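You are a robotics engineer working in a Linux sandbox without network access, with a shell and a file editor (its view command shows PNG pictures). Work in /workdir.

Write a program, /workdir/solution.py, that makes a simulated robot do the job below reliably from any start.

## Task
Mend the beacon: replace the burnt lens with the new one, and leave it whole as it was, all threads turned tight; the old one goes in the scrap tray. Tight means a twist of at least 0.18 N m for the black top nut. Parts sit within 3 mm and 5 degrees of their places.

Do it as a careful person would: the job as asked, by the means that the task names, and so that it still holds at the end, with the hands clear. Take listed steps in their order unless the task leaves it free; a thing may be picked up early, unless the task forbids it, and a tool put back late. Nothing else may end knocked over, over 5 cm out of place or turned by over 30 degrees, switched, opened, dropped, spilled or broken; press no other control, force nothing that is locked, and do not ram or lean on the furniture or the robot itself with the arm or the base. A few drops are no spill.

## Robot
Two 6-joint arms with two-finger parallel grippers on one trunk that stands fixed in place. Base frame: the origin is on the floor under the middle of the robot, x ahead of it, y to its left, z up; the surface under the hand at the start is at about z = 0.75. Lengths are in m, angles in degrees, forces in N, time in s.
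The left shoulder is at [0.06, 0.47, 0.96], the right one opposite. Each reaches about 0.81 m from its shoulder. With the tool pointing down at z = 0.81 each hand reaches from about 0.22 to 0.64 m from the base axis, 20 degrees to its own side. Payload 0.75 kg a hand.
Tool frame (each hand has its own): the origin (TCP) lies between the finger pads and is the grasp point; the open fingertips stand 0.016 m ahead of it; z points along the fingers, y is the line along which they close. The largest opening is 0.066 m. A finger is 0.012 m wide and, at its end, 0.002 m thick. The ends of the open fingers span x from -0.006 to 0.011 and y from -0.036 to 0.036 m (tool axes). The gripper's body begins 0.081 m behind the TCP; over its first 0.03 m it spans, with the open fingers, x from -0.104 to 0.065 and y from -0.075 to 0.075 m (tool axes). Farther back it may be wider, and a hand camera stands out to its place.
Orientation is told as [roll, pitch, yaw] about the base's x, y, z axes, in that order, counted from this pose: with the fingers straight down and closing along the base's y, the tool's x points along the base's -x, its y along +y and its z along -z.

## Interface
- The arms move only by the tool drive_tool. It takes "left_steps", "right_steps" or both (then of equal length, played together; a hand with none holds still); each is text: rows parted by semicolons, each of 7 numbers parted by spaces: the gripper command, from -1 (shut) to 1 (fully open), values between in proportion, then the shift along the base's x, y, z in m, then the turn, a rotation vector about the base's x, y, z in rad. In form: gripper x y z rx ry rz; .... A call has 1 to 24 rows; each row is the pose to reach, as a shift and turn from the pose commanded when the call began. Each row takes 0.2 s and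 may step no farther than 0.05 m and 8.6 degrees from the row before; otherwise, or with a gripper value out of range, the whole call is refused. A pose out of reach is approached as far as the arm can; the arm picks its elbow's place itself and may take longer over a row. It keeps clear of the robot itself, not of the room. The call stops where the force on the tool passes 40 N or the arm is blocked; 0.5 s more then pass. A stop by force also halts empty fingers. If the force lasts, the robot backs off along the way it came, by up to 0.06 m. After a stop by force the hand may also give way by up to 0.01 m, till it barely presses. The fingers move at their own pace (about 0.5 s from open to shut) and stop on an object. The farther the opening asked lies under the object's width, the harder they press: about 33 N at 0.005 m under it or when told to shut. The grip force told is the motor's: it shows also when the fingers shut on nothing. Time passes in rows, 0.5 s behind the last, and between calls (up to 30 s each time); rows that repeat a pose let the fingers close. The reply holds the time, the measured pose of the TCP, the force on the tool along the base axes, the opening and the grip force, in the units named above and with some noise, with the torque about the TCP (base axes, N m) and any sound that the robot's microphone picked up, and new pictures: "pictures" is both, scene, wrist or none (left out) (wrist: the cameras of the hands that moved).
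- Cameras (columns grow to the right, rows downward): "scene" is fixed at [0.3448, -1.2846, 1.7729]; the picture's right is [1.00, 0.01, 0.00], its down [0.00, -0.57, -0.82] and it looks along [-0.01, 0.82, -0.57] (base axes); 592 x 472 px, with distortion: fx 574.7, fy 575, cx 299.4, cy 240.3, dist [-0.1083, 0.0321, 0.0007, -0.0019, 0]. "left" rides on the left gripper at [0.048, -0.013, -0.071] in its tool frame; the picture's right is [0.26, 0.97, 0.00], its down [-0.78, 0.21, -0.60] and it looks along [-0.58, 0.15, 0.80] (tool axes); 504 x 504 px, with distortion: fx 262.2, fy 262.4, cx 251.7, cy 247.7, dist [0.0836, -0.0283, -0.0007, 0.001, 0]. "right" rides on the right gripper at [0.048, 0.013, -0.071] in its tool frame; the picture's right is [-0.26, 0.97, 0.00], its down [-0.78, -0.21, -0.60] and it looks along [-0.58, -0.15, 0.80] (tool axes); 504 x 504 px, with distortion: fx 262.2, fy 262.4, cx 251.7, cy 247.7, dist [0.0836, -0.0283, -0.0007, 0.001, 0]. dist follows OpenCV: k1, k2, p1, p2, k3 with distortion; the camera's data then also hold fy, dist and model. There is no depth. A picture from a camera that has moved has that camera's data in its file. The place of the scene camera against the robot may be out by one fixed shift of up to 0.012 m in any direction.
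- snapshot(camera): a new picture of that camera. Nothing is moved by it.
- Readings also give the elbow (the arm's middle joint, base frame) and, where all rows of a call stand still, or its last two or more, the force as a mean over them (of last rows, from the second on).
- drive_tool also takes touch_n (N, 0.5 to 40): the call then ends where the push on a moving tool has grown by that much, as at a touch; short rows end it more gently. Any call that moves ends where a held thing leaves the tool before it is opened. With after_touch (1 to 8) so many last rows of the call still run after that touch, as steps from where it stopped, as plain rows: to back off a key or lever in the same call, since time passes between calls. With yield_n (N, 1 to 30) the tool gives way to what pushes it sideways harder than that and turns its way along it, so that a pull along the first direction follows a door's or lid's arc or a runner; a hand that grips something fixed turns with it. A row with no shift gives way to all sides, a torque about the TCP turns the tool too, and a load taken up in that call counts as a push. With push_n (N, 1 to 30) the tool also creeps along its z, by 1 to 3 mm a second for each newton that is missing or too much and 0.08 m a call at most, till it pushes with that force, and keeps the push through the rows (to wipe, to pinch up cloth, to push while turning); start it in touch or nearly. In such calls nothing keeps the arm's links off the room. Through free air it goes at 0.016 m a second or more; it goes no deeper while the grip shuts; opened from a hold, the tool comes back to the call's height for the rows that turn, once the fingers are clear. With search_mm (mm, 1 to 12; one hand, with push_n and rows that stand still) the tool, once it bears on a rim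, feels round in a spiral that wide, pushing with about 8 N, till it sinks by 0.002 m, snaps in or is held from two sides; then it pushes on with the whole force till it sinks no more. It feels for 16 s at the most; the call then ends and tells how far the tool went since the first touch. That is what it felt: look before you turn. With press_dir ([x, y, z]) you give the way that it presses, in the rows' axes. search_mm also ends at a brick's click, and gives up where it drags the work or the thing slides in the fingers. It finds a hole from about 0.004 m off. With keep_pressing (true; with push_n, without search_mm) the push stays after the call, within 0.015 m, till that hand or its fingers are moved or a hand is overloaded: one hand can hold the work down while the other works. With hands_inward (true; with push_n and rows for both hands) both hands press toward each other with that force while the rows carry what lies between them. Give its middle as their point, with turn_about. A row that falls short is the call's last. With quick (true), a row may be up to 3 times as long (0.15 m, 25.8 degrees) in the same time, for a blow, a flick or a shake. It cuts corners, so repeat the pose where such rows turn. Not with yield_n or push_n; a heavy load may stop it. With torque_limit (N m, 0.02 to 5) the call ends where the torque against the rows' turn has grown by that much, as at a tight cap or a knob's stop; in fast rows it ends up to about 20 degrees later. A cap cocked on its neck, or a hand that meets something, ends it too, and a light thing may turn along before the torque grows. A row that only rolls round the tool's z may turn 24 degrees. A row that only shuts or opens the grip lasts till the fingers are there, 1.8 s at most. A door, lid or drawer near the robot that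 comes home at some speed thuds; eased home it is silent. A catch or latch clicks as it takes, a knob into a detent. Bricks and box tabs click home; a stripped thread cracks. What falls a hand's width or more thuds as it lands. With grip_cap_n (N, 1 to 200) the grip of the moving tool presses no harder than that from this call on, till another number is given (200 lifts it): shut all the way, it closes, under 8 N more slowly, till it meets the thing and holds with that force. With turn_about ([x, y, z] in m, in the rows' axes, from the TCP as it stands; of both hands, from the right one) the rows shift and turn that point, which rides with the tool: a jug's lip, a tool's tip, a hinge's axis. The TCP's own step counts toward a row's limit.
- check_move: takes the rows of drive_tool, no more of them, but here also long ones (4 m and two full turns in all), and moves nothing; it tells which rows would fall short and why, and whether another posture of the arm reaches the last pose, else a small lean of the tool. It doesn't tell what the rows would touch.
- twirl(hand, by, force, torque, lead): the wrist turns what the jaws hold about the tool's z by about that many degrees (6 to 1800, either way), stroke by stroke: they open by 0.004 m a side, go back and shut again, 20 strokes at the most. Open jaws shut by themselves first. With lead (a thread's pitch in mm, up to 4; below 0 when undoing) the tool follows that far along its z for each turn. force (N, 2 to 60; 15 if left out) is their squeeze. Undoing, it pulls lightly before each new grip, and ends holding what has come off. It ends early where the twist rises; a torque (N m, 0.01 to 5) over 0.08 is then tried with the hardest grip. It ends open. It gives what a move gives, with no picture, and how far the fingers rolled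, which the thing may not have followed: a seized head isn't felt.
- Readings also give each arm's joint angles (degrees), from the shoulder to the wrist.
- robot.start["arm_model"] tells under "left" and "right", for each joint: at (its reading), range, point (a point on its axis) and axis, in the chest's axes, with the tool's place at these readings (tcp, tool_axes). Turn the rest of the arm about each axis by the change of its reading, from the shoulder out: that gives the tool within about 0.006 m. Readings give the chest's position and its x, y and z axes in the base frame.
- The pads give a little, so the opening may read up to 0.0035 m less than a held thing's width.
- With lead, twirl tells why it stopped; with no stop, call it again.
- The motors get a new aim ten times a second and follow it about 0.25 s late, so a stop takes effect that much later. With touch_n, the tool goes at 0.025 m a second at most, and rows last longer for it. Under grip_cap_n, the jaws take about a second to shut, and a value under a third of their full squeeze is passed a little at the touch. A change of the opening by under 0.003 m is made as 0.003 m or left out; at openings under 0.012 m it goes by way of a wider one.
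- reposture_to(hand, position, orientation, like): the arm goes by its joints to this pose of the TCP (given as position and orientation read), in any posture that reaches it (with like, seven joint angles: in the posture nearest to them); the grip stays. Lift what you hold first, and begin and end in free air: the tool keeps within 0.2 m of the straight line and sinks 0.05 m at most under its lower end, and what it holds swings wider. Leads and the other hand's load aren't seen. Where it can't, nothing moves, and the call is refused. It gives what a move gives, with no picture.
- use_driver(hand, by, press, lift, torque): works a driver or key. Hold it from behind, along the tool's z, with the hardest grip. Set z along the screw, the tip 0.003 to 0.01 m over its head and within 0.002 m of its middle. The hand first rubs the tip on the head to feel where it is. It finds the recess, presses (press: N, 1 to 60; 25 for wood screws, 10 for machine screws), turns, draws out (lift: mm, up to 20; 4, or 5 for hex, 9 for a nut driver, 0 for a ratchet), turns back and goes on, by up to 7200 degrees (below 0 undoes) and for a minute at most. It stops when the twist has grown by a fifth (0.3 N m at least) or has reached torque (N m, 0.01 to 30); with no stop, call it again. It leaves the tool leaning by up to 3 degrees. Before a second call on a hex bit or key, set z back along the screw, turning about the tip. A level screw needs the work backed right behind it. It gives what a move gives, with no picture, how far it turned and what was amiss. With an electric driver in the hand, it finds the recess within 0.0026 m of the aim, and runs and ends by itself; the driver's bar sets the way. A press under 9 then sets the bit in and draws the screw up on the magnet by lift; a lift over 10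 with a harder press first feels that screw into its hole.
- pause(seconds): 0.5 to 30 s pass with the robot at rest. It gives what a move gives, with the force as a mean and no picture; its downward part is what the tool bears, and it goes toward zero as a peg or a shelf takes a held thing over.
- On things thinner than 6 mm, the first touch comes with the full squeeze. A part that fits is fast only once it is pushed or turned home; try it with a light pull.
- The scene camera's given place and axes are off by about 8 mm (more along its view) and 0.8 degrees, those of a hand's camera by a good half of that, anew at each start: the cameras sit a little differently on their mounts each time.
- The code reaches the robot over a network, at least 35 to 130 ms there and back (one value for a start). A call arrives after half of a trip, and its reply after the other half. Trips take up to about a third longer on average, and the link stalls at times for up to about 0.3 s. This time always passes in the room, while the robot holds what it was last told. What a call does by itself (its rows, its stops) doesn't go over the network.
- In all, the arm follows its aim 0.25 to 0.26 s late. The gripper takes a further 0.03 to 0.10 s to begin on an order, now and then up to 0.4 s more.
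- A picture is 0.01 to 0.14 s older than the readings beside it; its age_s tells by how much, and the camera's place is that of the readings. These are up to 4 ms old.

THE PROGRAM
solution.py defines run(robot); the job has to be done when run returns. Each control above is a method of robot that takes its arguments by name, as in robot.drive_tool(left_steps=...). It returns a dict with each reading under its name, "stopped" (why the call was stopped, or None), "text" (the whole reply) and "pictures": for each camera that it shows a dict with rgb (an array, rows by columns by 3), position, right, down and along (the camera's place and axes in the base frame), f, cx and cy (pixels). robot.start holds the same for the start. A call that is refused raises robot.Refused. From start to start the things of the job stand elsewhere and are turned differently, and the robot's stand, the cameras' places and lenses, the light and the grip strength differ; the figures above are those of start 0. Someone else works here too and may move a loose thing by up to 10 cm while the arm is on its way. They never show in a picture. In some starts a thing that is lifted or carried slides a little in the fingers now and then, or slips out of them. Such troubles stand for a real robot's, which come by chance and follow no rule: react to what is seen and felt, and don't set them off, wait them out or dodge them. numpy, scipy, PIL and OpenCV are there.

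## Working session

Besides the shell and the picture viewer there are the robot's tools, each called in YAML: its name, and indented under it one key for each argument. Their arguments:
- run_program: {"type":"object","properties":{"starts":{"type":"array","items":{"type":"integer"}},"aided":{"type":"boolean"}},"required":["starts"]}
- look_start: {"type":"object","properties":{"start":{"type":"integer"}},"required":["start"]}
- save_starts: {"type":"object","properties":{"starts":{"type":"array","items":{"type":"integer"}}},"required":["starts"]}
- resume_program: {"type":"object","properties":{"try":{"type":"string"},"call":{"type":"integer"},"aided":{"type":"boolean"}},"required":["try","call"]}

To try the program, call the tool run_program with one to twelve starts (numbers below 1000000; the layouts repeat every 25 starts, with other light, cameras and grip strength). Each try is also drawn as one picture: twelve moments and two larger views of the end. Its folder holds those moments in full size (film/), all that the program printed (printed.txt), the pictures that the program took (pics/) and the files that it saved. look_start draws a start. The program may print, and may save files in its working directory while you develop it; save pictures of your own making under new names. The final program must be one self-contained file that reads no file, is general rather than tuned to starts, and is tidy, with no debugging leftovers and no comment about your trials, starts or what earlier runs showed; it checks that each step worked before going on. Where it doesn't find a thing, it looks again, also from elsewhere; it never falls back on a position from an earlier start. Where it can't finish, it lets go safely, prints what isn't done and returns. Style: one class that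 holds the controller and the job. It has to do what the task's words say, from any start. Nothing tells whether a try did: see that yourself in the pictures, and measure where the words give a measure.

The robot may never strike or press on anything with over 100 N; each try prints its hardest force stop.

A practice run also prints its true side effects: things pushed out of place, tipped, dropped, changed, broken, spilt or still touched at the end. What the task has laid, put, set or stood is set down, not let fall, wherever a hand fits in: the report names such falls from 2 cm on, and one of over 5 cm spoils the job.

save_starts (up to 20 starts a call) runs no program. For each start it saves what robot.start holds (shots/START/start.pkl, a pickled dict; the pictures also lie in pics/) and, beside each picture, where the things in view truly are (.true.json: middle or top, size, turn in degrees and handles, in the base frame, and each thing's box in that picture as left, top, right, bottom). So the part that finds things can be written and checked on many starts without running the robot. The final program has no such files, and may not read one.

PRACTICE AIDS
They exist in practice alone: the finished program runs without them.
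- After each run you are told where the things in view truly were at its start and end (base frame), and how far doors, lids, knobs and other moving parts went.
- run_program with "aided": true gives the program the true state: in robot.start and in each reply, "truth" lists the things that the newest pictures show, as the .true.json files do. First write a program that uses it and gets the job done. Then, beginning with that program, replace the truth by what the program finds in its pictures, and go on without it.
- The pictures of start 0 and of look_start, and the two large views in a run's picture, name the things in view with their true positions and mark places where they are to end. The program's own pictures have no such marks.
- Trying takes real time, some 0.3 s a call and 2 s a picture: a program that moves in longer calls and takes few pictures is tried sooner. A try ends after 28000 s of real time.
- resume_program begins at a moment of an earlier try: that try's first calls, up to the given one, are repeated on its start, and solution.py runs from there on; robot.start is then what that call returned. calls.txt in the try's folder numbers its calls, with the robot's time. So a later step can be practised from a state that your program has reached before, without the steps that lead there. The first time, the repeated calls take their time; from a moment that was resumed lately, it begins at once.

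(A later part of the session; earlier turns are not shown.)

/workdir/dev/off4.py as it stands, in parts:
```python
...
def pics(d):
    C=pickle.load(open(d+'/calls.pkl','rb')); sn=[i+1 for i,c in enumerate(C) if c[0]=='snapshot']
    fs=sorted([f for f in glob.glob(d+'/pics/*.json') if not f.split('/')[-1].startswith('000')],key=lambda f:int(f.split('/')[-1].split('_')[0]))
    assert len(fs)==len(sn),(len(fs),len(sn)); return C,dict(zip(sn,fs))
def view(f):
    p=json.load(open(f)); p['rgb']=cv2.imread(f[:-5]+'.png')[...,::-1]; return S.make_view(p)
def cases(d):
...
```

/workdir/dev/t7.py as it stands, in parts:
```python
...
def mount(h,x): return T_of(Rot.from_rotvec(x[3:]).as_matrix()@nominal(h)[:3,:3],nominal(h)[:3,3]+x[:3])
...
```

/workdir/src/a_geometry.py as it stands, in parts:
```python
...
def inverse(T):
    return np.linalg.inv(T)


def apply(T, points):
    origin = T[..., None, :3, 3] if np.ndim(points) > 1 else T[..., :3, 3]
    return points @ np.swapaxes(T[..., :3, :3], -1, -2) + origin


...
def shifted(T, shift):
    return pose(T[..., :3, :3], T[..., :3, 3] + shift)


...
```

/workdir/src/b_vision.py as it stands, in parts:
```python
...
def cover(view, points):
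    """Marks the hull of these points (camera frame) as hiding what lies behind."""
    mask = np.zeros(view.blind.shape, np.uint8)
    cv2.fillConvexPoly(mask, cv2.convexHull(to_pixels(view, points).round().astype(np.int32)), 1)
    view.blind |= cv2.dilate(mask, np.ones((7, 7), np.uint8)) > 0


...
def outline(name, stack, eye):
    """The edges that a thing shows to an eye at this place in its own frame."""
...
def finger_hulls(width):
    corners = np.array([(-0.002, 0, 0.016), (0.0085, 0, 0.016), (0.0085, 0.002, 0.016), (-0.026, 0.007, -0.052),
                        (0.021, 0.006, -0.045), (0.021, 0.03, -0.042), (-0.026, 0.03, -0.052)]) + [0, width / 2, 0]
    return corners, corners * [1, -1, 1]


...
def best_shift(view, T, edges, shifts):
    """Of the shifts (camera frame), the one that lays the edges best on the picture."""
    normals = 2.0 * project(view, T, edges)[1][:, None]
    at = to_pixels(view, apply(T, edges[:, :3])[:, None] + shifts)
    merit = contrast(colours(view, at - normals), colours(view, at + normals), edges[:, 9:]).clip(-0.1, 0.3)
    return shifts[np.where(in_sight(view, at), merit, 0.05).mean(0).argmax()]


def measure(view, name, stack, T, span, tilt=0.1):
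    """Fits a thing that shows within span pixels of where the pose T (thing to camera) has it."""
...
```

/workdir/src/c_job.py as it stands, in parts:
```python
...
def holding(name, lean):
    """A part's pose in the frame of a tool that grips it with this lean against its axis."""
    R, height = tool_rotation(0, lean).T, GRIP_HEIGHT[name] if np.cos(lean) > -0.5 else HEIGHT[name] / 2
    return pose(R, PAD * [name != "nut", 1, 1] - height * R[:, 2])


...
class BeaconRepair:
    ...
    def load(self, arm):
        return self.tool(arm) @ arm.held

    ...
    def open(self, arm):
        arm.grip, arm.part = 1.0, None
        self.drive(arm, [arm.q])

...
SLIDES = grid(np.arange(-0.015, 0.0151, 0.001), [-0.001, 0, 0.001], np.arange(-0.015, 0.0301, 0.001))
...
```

```bash
cd /workdir && cat > /tmp/o5.py <<'E'
import sys; sys.path.insert(0,'/workdir/dev'); from off4 import *
from multiprocessing import Pool
def job(d):
    out=[]
    try: C,P=pics(d); J=pickle.load(open(d+'/job.pkl','rb'))
    except Exception as e: return out
    for n,hand,part,lean,old in cases(d):
        if old>0.85: continue
        arm=[a for a in J['arms'] if a.hand==hand][0]; v=view(P[n]); w=[c[2][hand+'_width'] for c in C[:n] if hand+'_width' in c[2]][-1]
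        for h in S.finger_hulls(w): S.cover(v,S.apply(S.inverse(arm.mount),h))
        held=S.holding(part,np.radians(lean)); T=S.inverse(arm.mount)@held
        near=S.measure(v,part,[],T,16)
        far=S.measure(v,part,[],S.shifted(T,S.best_shift(v,T,S.outline(part,[],S.inverse(T)[:3,3]),S.SLIDES@arm.mount[:3,:3])),6)
        out.append((d[5:],n,part,near.score,far.score,1e3*np.linalg.norm(far.T[:3,3]-near.T[:3,3])))
    return out
ds=[d for d in sorted(glob.glob('runs/02[4-9]_*')+glob.glob('runs/03[1-5]_*')) if d!='runs/035_start3']
R=sum(Pool(4).map(job,ds),[]); print(len(R),'weak fits')
for r in R:
    if r[5]>3 and r[4]>0.5: print(r[0],r[1],r[2],'near %.2f far %.2f apart %.1f'%r[3:])
E
python3 /tmp/o5.py | tail -20
echo; grep -h "slipped out" runs/*/printed.txt | sort | uniq -c; ls -d runs/02[4-9]_* runs/03[0-5]_* | wc -l; grep -l "slipped out" runs/02[4-9]_*/printed.txt runs/03[0-5]_*/printed.txt | wc -l
```

```text
      2 Trouble: the beacon slipped out of the fingers.
      1 Trouble: the burnt lens slipped out of the fingers.
      2 Trouble: the new lens slipped out of the fingers.
      2 Trouble: the nut slipped out of the fingers.
      6 Trouble: the red lens slipped out of the fingers.
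      7 Trouble: the sounder slipped out of the fingers.
97
15multiprocessing.pool.RemoteTraceback: 
"""
Traceback (most recent call last):
  File "/tmp/o5.py", line 9, in job
    arm=[a for a in J['arms'] if a.hand==hand][0]; v=view(P[n]); w=[c[2][hand+'_width'] for c in C[:n] if hand+'_width' in c[2]][-1]
                                                          ~^^^
KeyError: 303
"""

The above exception was the direct cause of the following exception:

Traceback (most recent call last):
  File "/tmp/o5.py", line 17, in <module>
    R=sum(Pool(4).map(job,ds),[]); print(len(R),'weak fits')
          ~~~~~~~~~~~^^^^^^^^
KeyError: 303
```

```bash
cd /workdir && for r in 263 3; do grep -B3 "met something" runs/035_start$r/dev.txt | grep -v "^--\|\. pic\|learn" | cut -c1-260; done; python3 - <<'E'
import pickle,re
for r in (263,3):
    C=pickle.load(open(f'/workdir/runs/035_start{r}/calls.pkl','rb'))
    for l in open(f'/workdir/runs/035_start{r}/dev.txt'):
        if 'met something' in l and '!!!' in l:
            n=int(l[:4]); o=C[n-2][2]; h='left' if 'left_steps' in C[n-2][1] else 'right'
            print(r,n,h,o[h+'_position'],o[h+'_orientation'],o[h+'_joint angles'],o[h+'_contact_force'],o[h+'_elbow'],o['stopped'])
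E
```

```text
 325   779   study_nut([190.8 214.7 761.0])
 326   782    travel(right, [ 210 -330 1070] h57 l6) -> None miss [-0.8 -0.2 -1.4 -0.2  0.1  0.2]
 328   789    travel(left, [235 251 840] h-126 l32) -> None miss [ 1.9  0.3  1.1 -0.1 -0.3 -0.1]
 333   802    !!! travel RuntimeError('the hand met something on its way') 
 368   903   study_nut([189.7 -40.9 761.0])
 370   911    travel(right, [  41 -133  951] h27 l32) -> None miss [-1.8  0.8  1.3  0.8  0.1 -0.2]
 373   913    !!! travel RuntimeError('the hand met something on its way') 
 755  1807   study_nut([ 188.7 -615.7  761.0])
 756  1811    travel(left, [ 210  330 1070] h-57 l6) -> None miss [-0.6 -1.4 -1.5  0.2  0.5 -0.0]
 758  1822    travel(right, [ 231 -541  873] h-129 l32) -> None miss [-0.5  0.2 -0.6  0.1  0.0 -0.1]
 763  1835    !!! travel RuntimeError('the hand met something on its way') 
 937  2387   study_nut([189.1 217.4 761.0])
 938  2390    travel(right, [ 210 -330 1070] h57 l6) -> None miss [ 1.0 -0.5 -1.0 -0.4  0.3 -0.2]
 940  2397    travel(left, [233 254 840] h-126 l32) -> None miss [ 1.4  0.1  0.7  0.1 -0.1 -0.0]
 945  2410    !!! travel RuntimeError('the hand met something on its way') 
1020  2632   study_nut([ 192.2 -507.6  761.0])
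1021  2636    travel(left, [ 210  330 1070] h-57 l6) -> None miss [ 1.4  0.5 -2.3  0.2  0.6  0.2]
1023  2645    travel(right, [ 145 -339  951] h-79 l32) -> None miss [ 0.6  1.2  0.5  0.5 -0.0  0.1]
1027  2654    !!! travel RuntimeError('the hand met something on its way') 
1068  2770   study_nut([192.5 208.8 761.0])
1069  2774    travel(right, [ 210 -330 1070] h57 l6) -> None miss [-0.0  0.2 -1.1 -0.2 -0.0 -0.2]
1071  2781    travel(left, [237 245 840] h-126 l32) -> None miss [ 1.1  0.1  0.1 -0.2  0.1 -0.1]
1076  2795    !!! travel RuntimeError('the hand met something on its way') 
1076  2795  recover()
1078  2796  leave()
1080  2804   travel(left, [ 210  330 1070] h-57 l6) -> None miss [ 0.5  0.5  0.1 -0.4  0.0  0.2]
1080  2804  END mishaps {'the fingers missed the nut': 1, "the nut isn't to be seen": 2, 'the hand met something on its way': 6, "the nut isn't where it was": 2, 'there is no clear way for the hand': 1} corner [205.0 350.0] ["the beacon isn't whole", "the nut 
 268   631   study_nut([ 239.3 -519.8  761.0])
 269   636    travel(left, [ 210  330 1070] h-57 l6) -> None miss [ 0.7 -0.8 -0.9  0.1  0.4  0.1]
 271   646    travel(right, [ 245 -469  837] h-113 l32) -> None miss [-0.1  0.3 -0.4 -0.1 -0.2 -0.0]
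 276   663    !!! travel RuntimeError('the hand met something on its way') 
 806  1962   lower(left, 0.7500) -> 0.1827 tcp-B [ -2.4   5.7 208.8] w 48.5 Fz -1.3 M 0.01 foot-B [ -2.1   6.8 182.8] tilt [ 0.2 -0.6]
 808  1964      > {} heard: thud
 810  1972   travel(left, [ 210  330 1070] h-57 l6) -> None miss [ 0.8 -1.1 -3.0  0.8  0.5  0.1]
 810  1972  END mishaps {'the fingers missed the nut': 1, 'the hand met something on its way': 1, "the nut isn't to be seen": 2, "the place for the red lens isn't as it was": 6, "the red lens didn't slide home": 1, "the hand didn't get to its place": 2} corner
263 333 left [0.0643, 0.2745, 0.9714] [19.5, -13.5, -44.1] [109.1, -21.7, 0.0, 132.4, -20.0, 82.6, 72.3] [-0.1, -1.3, -0.1] [0.078, 0.522, 1.2609] None
263 373 right [0.0396, -0.1381, 0.943] [1.2, -27.0, 22.2] [109.2, -2.5, 0.0, 120.6, -30.6, 62.7, 101.2] [0.7, 0.5, 1.3] [0.0451, -0.4261, 1.262] None
263 763 right [0.0871, -0.6062, 0.9722] [26.3, -1.8, -41.1] [-100.1, -26.2, 0.0, 136.6, 14.6, 91.8, -61.9] [0.0, -0.5, 1.5] [0.0741, -0.392, 1.2549] None
263 945 left [0.0641, 0.2776, 0.9711] [19.9, -12.7, -44.7] [109.0, -21.9, 0.0, 132.6, -19.6, 83.0, 71.3] [-0.7, -1.3, 0.2] [0.0778, 0.5239, 1.2609] None
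263 1027 right [0.1088, -0.42, 0.9713] [-20.3, 21.1, -46.5] [18.4, -37.0, 0.0, 144.3, 9.4, 100.1, 60.5] [0.9, 1.2, -0.2] [-0.0659, -0.512, 1.2349] None
263 1076 left [0.0677, 0.2634, 0.9929] [2.3, -22.0, -22.2] [109.1, -29.2, 0.0, 133.2, -22.5, 78.1, 92.4] [-0.3, -1.8, 1.7] [0.0911, 0.5589, 1.251] None
3 276 right [0.0967, -0.6178, 0.968] [10.6, -27.3, 18.0] [-100.1, -23.0, 0.0, 135.9, 18.1, 90.3, -124.4] [0.4, -0.8, 0.0] [0.071, -0.409, 1.2589] None
```

```bash
cd /workdir && sed -i 's/if old>0.85: continue/if old>0.85 or n not in P: continue/' /tmp/o5.py && python3 /tmp/o5.py | tail -20; echo; grep -n "study_nut ends -> \[\|pick(.*nut\|isn't where\|nut score\|no clear" runs/035_start263/dev.txt | cut -c1-260 | tail -14; echo; for r in 263 7 18 21; do echo -n "$r: "; grep -o "study_nut(\[[^]]*" runs/035_start$r/dev.txt | sed 's/study_nut(\[//' | awk '{printf "(%d,%d) ",$1,$2}'; echo; done
```

```text
114 weak fits
026_start17 203 burnt near 0.65 far 0.84 apart 3.7
031_start263 286 sounder near 0.60 far 0.82 apart 3.1

333: 379   926   . pic 379 nut score 0.31 share 1.00 like 0.02 moved [-0.1 -5.9 -7.1 -2.3  3.5  0.2]
338: 381   929   . pic 381 nut score 0.29 share 1.00 like 0.05 moved [-14.4   3.7  17.3   2.5  -0.7  -0.6]
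433: 504  1306   . pic 504 nut score 0.30 share 1.00 like 0.02 moved [ 0.4 -7.4 -9.2 -1.7  2.7 -0.1]
438: 506  1309   . pic 506 nut score 0.25 share 1.00 like 0.05 moved [-12.6   1.0  13.2  -2.1   1.4  -0.6]
446: 513  1326   study_nut ends -> [517  73 772] h-0 l0 axis [   0.0    0.0 -100.0] true {'name': 'black top nut', 'centre': [0.51, 0.081, 0.762], 'size': [0.028, 0.028, 0.022], 'yaw': 165.0, 'tilt': 67, 'foot_top_z': [0.742, 0.782]}
607: 676  1568   pick(left, nut, [517  73 772] h-0 l0, [511  76 768] h158 l40)
609: 679  1577    . pic 679 nut score 0.58 share 1.00 like 0.98 moved [ 8.1  3.1 -3.7 -1.8 -1.8  0.3]
610: 679  1577    !!! pick RuntimeError("the nut isn't where it was") 
725: 830  2044   study_nut ends -> [514  76 772] h-0 l0 axis [   0.0    0.0 -100.0] true {'name': 'black top nut', 'centre': [0.51, 0.081, 0.762], 'size': [0.028, 0.028, 0.022], 'yaw': 165.0, 'tilt': 67, 'foot_top_z': [0.742, 0.782]}
728: 830  2044   pick(left, nut, [514  76 772] h-0 l0, [509  78 768] h158 l40)
730: 833  2057    . pic 833 nut score 0.56 share 1.00 like 0.86 moved [  9.2   0.1 -15.8  -1.8  -3.1   0.4]
731: 833  2057    !!! pick RuntimeError("the nut isn't where it was") 
782: 896  2258    !!! travel RuntimeError('there is no clear way for the hand') 
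924:1080  2804  END mishaps {'the fingers missed the nut': 1, "the nut isn't to be seen": 2, 'the hand met something on its way': 6, "the nut isn't where it was": 2, 'there is no clear way for the hand': 1} corner [205.0 350.0] ["the beacon isn't whole", "the 

263: (507,81) (606,196) (323,202) (510,294) (596,-362) (509,70) (474,-103) (348,13) (574,-664) (618,304) (583,166) (795,323) (576,168) (536,309) (556,-219) (321,208) (190,214) (506,82) (305,200) (553,-224) (189,-40) (513,78) (308,203) (554,-225) (351,344) (509,293) (610,195) (350,12) (595,-344) (605,-96) (582,164) (535,297) (508,77) (513,76) (484,350) (568,-224) (518,307) (610,197) (602,-474) (346,13) (188,-615) (509,74) (599,191) (602,-354) (628,239) (509,297) (575,-359) (511,80) (514,76) (488,363) (567,-224) (629,237) (515,305) (471,-358) (821,91) (509,75) (483,350) (599,-349) (628,237) (189,217) (513,77) (605,204) (602,-223) (628,238) (520,306) (593,-603) (344,13) (192,-507) (509,75) (612,206) (540,-98) (627,236) (192,208) 
7: (530,36) (639,288) (680,-440) (576,-304) (648,-447) (684,76) (693,-312) (688,63) (700,-197) (525,248) (696,86) (711,105) (514,57) (528,37) (635,294) (813,-164) (752,-188) (756,-184) (749,-188) (753,-185) (752,-185) (752,-184) 
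18: 
21: 
```

```bash
cd /workdir && sed -n '/^def attitudes/,/^def /p' src/b_vision.py | head -20; sed -n '/^def outline/,/^def [a-z_]*(/p' src/b_vision.py | head -50; grep -n -B12 "study_nut ends -> \[517" runs/035_start263/dev.txt | cut -c1-160 | tail -8; cat > /tmp/m.py <<'E'
import sys; sys.path.insert(0,'/workdir/dev'); from off4 import *
d='runs/035_start263'; C,P=pics(d); ns=[n for n in P if 507<=n<=513]+[679]; print(ns)
ims=[cv2.imread(P[n][:-5]+'.png') for n in ns[-3:]]
cv2.imwrite('/workdir/dev/nut263.png',np.hstack(ims))
E
python3 /tmp/m.py
```

```text
def attitudes(name, step=20):
    """The ways a thing may stand or lie on the table."""
    if name in ("beacon", "tray", "dish"):
        return yawed(np.radians(np.arange(0, 90, 90 if name == "dish" else 15)))
    lying = yawed(np.radians(np.arange(0, 360 if name == "nut" else 180, step))) @ pitched(np.pi / 2)
    return np.concatenate([pitched(np.array([0, np.pi] if name == "nut" else [0])), lying])


# Outlines are rows of point (3), tangent (3), outward direction (3) and the kind of contrast there.

def edge(points, tangent, outward, kind):
def outline(name, stack, eye):
    """The edges that a thing shows to an eye at this place in its own frame."""
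    top = HEIGHT[name]
    if name == "tray":
        return square(TRAY_HALF, 0, top, eye, REDDER)
    if name == "dish":
        return circle(RADIUS[name], top, COOL)
    if name == "nut":
        solids = (NUT_R, NECK_H, top), (NECK_R, 0, NECK_H)
        return unhidden(np.vstack([drum(*solid, eye, DARK) for solid in solids]), eye, solids, behind=1)
    if name == "sounder":
        return drum(LENS_R, 0, top, eye, PALE)
    if name != "beacon":
        return drum(LENS_R, 0, top, eye, DARK, band=0 if name == "burnt" else BAND)
    top = seat_height(stack[:4])
    edges = [square(PLATE_HALF, PLATE_LOW, PLATE_TOP, eye, COOL), circle(FLANGE_R, PLATE_TOP, DARK),
             flanks(LENS_R, SOCKET_TOP + 0.004, top - 0.004, eye, ANY, 10)]
    if "sounder" in stack:
        edges += [far_rim(LENS_R, top, eye, PALE), near_rim(LENS_R, top - HEIGHT["sounder"], eye, -1, BRIGHT)]
    else:
        edges += [far_rim(LENS_R, top, eye, DARK), near_rim(LENS_R, top - BAND, eye, 1, BRIGHT)]
    cap = (NUT_R, top + NECK_H, ROD_TOP + 0.018) if "nut" in stack else (ROD_R, top, ROD_TOP)
    return unhidden(np.vstack(edges), eye, [(LENS_R, PLATE_TOP, top), cap])


def finger_outline(width):
439- 506  1309   is_on_rod(pic506, nut, 0.0080) -> False 
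440- 506  1309   fell_onto_rod(nut) -> False 
441- 507  1313   travel(left, [268 111 968] h-62 l14) -> None miss [-0.7  1.0 -1.9  0.1  0.2 -0.0]
442- 508  1313   . pic 508 detect nut merit 0.76 score 0.87 [525.8  72.9 744.9] tilt 70
443- 508  1313   study_nut([508.5  77.8 761.0])
444- 509  1318    travel(left, [503 135 840] h-70 l32) -> None miss [-2.4  0.2 -1.3  0.1  0.3 -0.1]
445- 512  1326    travel(left, [458 104 840] h-13 l32) -> None miss [ 0.4 -0.4 -0.2  0.0 -0.1  0.1]
446: 513  1326   study_nut ends -> [517  73 772] h-0 l0 axis [   0.0    0.0 -100.0] true {'name': 'black top nut', 'centre': [0.51, 0.081, 0.762], 'size': [0.02
[508, 510, 513, 679]
```

View /workdir/dev/nut263.png

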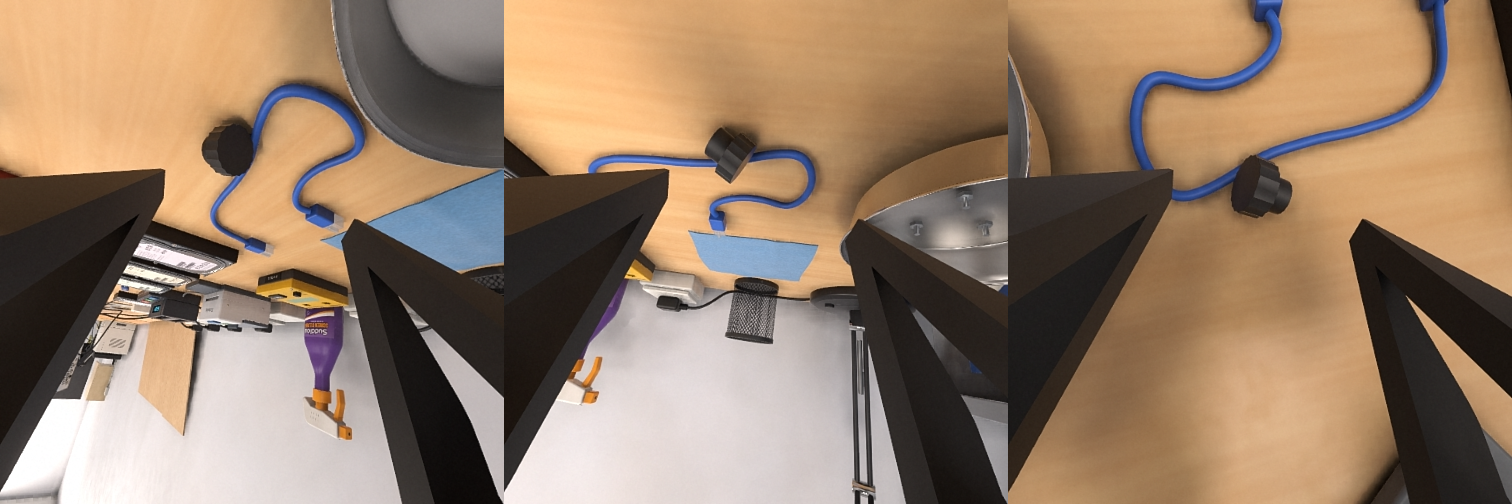

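```bash
cd /workdir && ls && wc -l src/* solution.py && cat build.sh && cat dev/sub.py && cat dev/off4.py
```

```text
__pycache__
build.sh
dev
pics
runs
shots
solution.py
src
start0
summ.py
v
   152 src/a_geometry.py
   345 src/b_vision.py
  1056 src/c_job.py
  1555 solution.py
  3108 total
#!/bin/sh
# build.sh final | build.sh [mode]   (modes: dev/mode_*.py)
cd /workdir
cat src/a_geometry.py > solution.py; printf '\n\n' >> solution.py; cat src/b_vision.py src/c_job.py >> solution.py
[ "$1" = final ] || cat dev/trace.py dev/mode_${1:-full}.py >> solution.py
python -m py_compile solution.py && awk 'length>120{print FILENAME": "FNR": "length}' src/*.py
A,B,C='/workdir/src/a_geometry.py','/workdir/src/b_vision.py','/workdir/src/c_job.py'
def sub(f,a,b):
    s=open(f).read(); assert s.count(a)==1,(f,s.count(a),a); open(f,'w').write(s.replace(a,b))
def between(f,a,b,new):
    "replace from the start of a up to (not including) b"
    s=open(f).read(); assert s.count(a)==1,(s.count(a),a); i=s.index(a); k=s.index(b,i+1); open(f,'w').write(s[:i]+new+s[k:])
import sys,glob,json,pickle,re,numpy as np,cv2
sys.path.insert(0,'/workdir'); import solution as S
np.set_printoptions(precision=1,suppress=True,linewidth=200)
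def pics(d):
    C=pickle.load(open(d+'/calls.pkl','rb')); sn=[i+1 for i,c in enumerate(C) if c[0]=='snapshot']
    fs=sorted([f for f in glob.glob(d+'/pics/*.json') if not f.split('/')[-1].startswith('000')],key=lambda f:int(f.split('/')[-1].split('_')[0]))
    assert len(fs)==len(sn),(len(fs),len(sn)); return C,dict(zip(sn,fs))
def view(f):
    p=json.load(open(f)); p['rgb']=cv2.imread(f[:-5]+'.png')[...,::-1]; return S.make_view(p)
def cases(d):
    L=open(d+'/dev.txt').read().split('\n'); part=None
    for l in L:
        m=re.search(r'pick\((\w+), (\w+), \[.*?\] h\S+ l(\d+), \[.*?\] h\S+ l(\d+)',l)
        if m: hand,lean,up=m.group(1),int(m.group(4)),int(m.group(3))<8
        m=re.search(r'shut\(\w+, (\w+), 25\) -> True',l)
        if m: part=m.group(1)
        if 'lower(' in l and abs(float(l.split('-> ')[1].split()[0]))<0.008 or 'slipped' in l: part=None
        m=re.search(r'\. pic (\d+) (\w+) score (\S+)',l)
        if m and m.group(2)==part and up and lean in (0,10,20,35): yield int(m.group(1)),hand,part,lean,float(m.group(3))
if __name__=='__main__':
  for d in sys.argv[1:]:
    C,P=pics(d); J=pickle.load(open(d+'/job.pkl','rb'))
    for n,hand,part,lean,old in cases(d):
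        if old>0.6: continue
        arm=[a for a in J['arms'] if a.hand==hand][0]; v=view(P[n]); w=[c[2][hand+'_width'] for c in C[:n] if hand+'_width' in c[2]][-1]
        for h in S.finger_hulls(w): S.cover(v,S.apply(S.inverse(arm.mount),h))
        held=S.holding(part,np.radians(lean)); f=S.follow(v,part,S.inverse(arm.mount)@held,S.SLIDES@arm.mount[:3,:3])
        print(d[-11:],n,part,lean,'old %.2f new %.2f'%(old,f.score),'moved',1e3*((arm.mount@f.T)[:3,3]-held[:3,3]))
```

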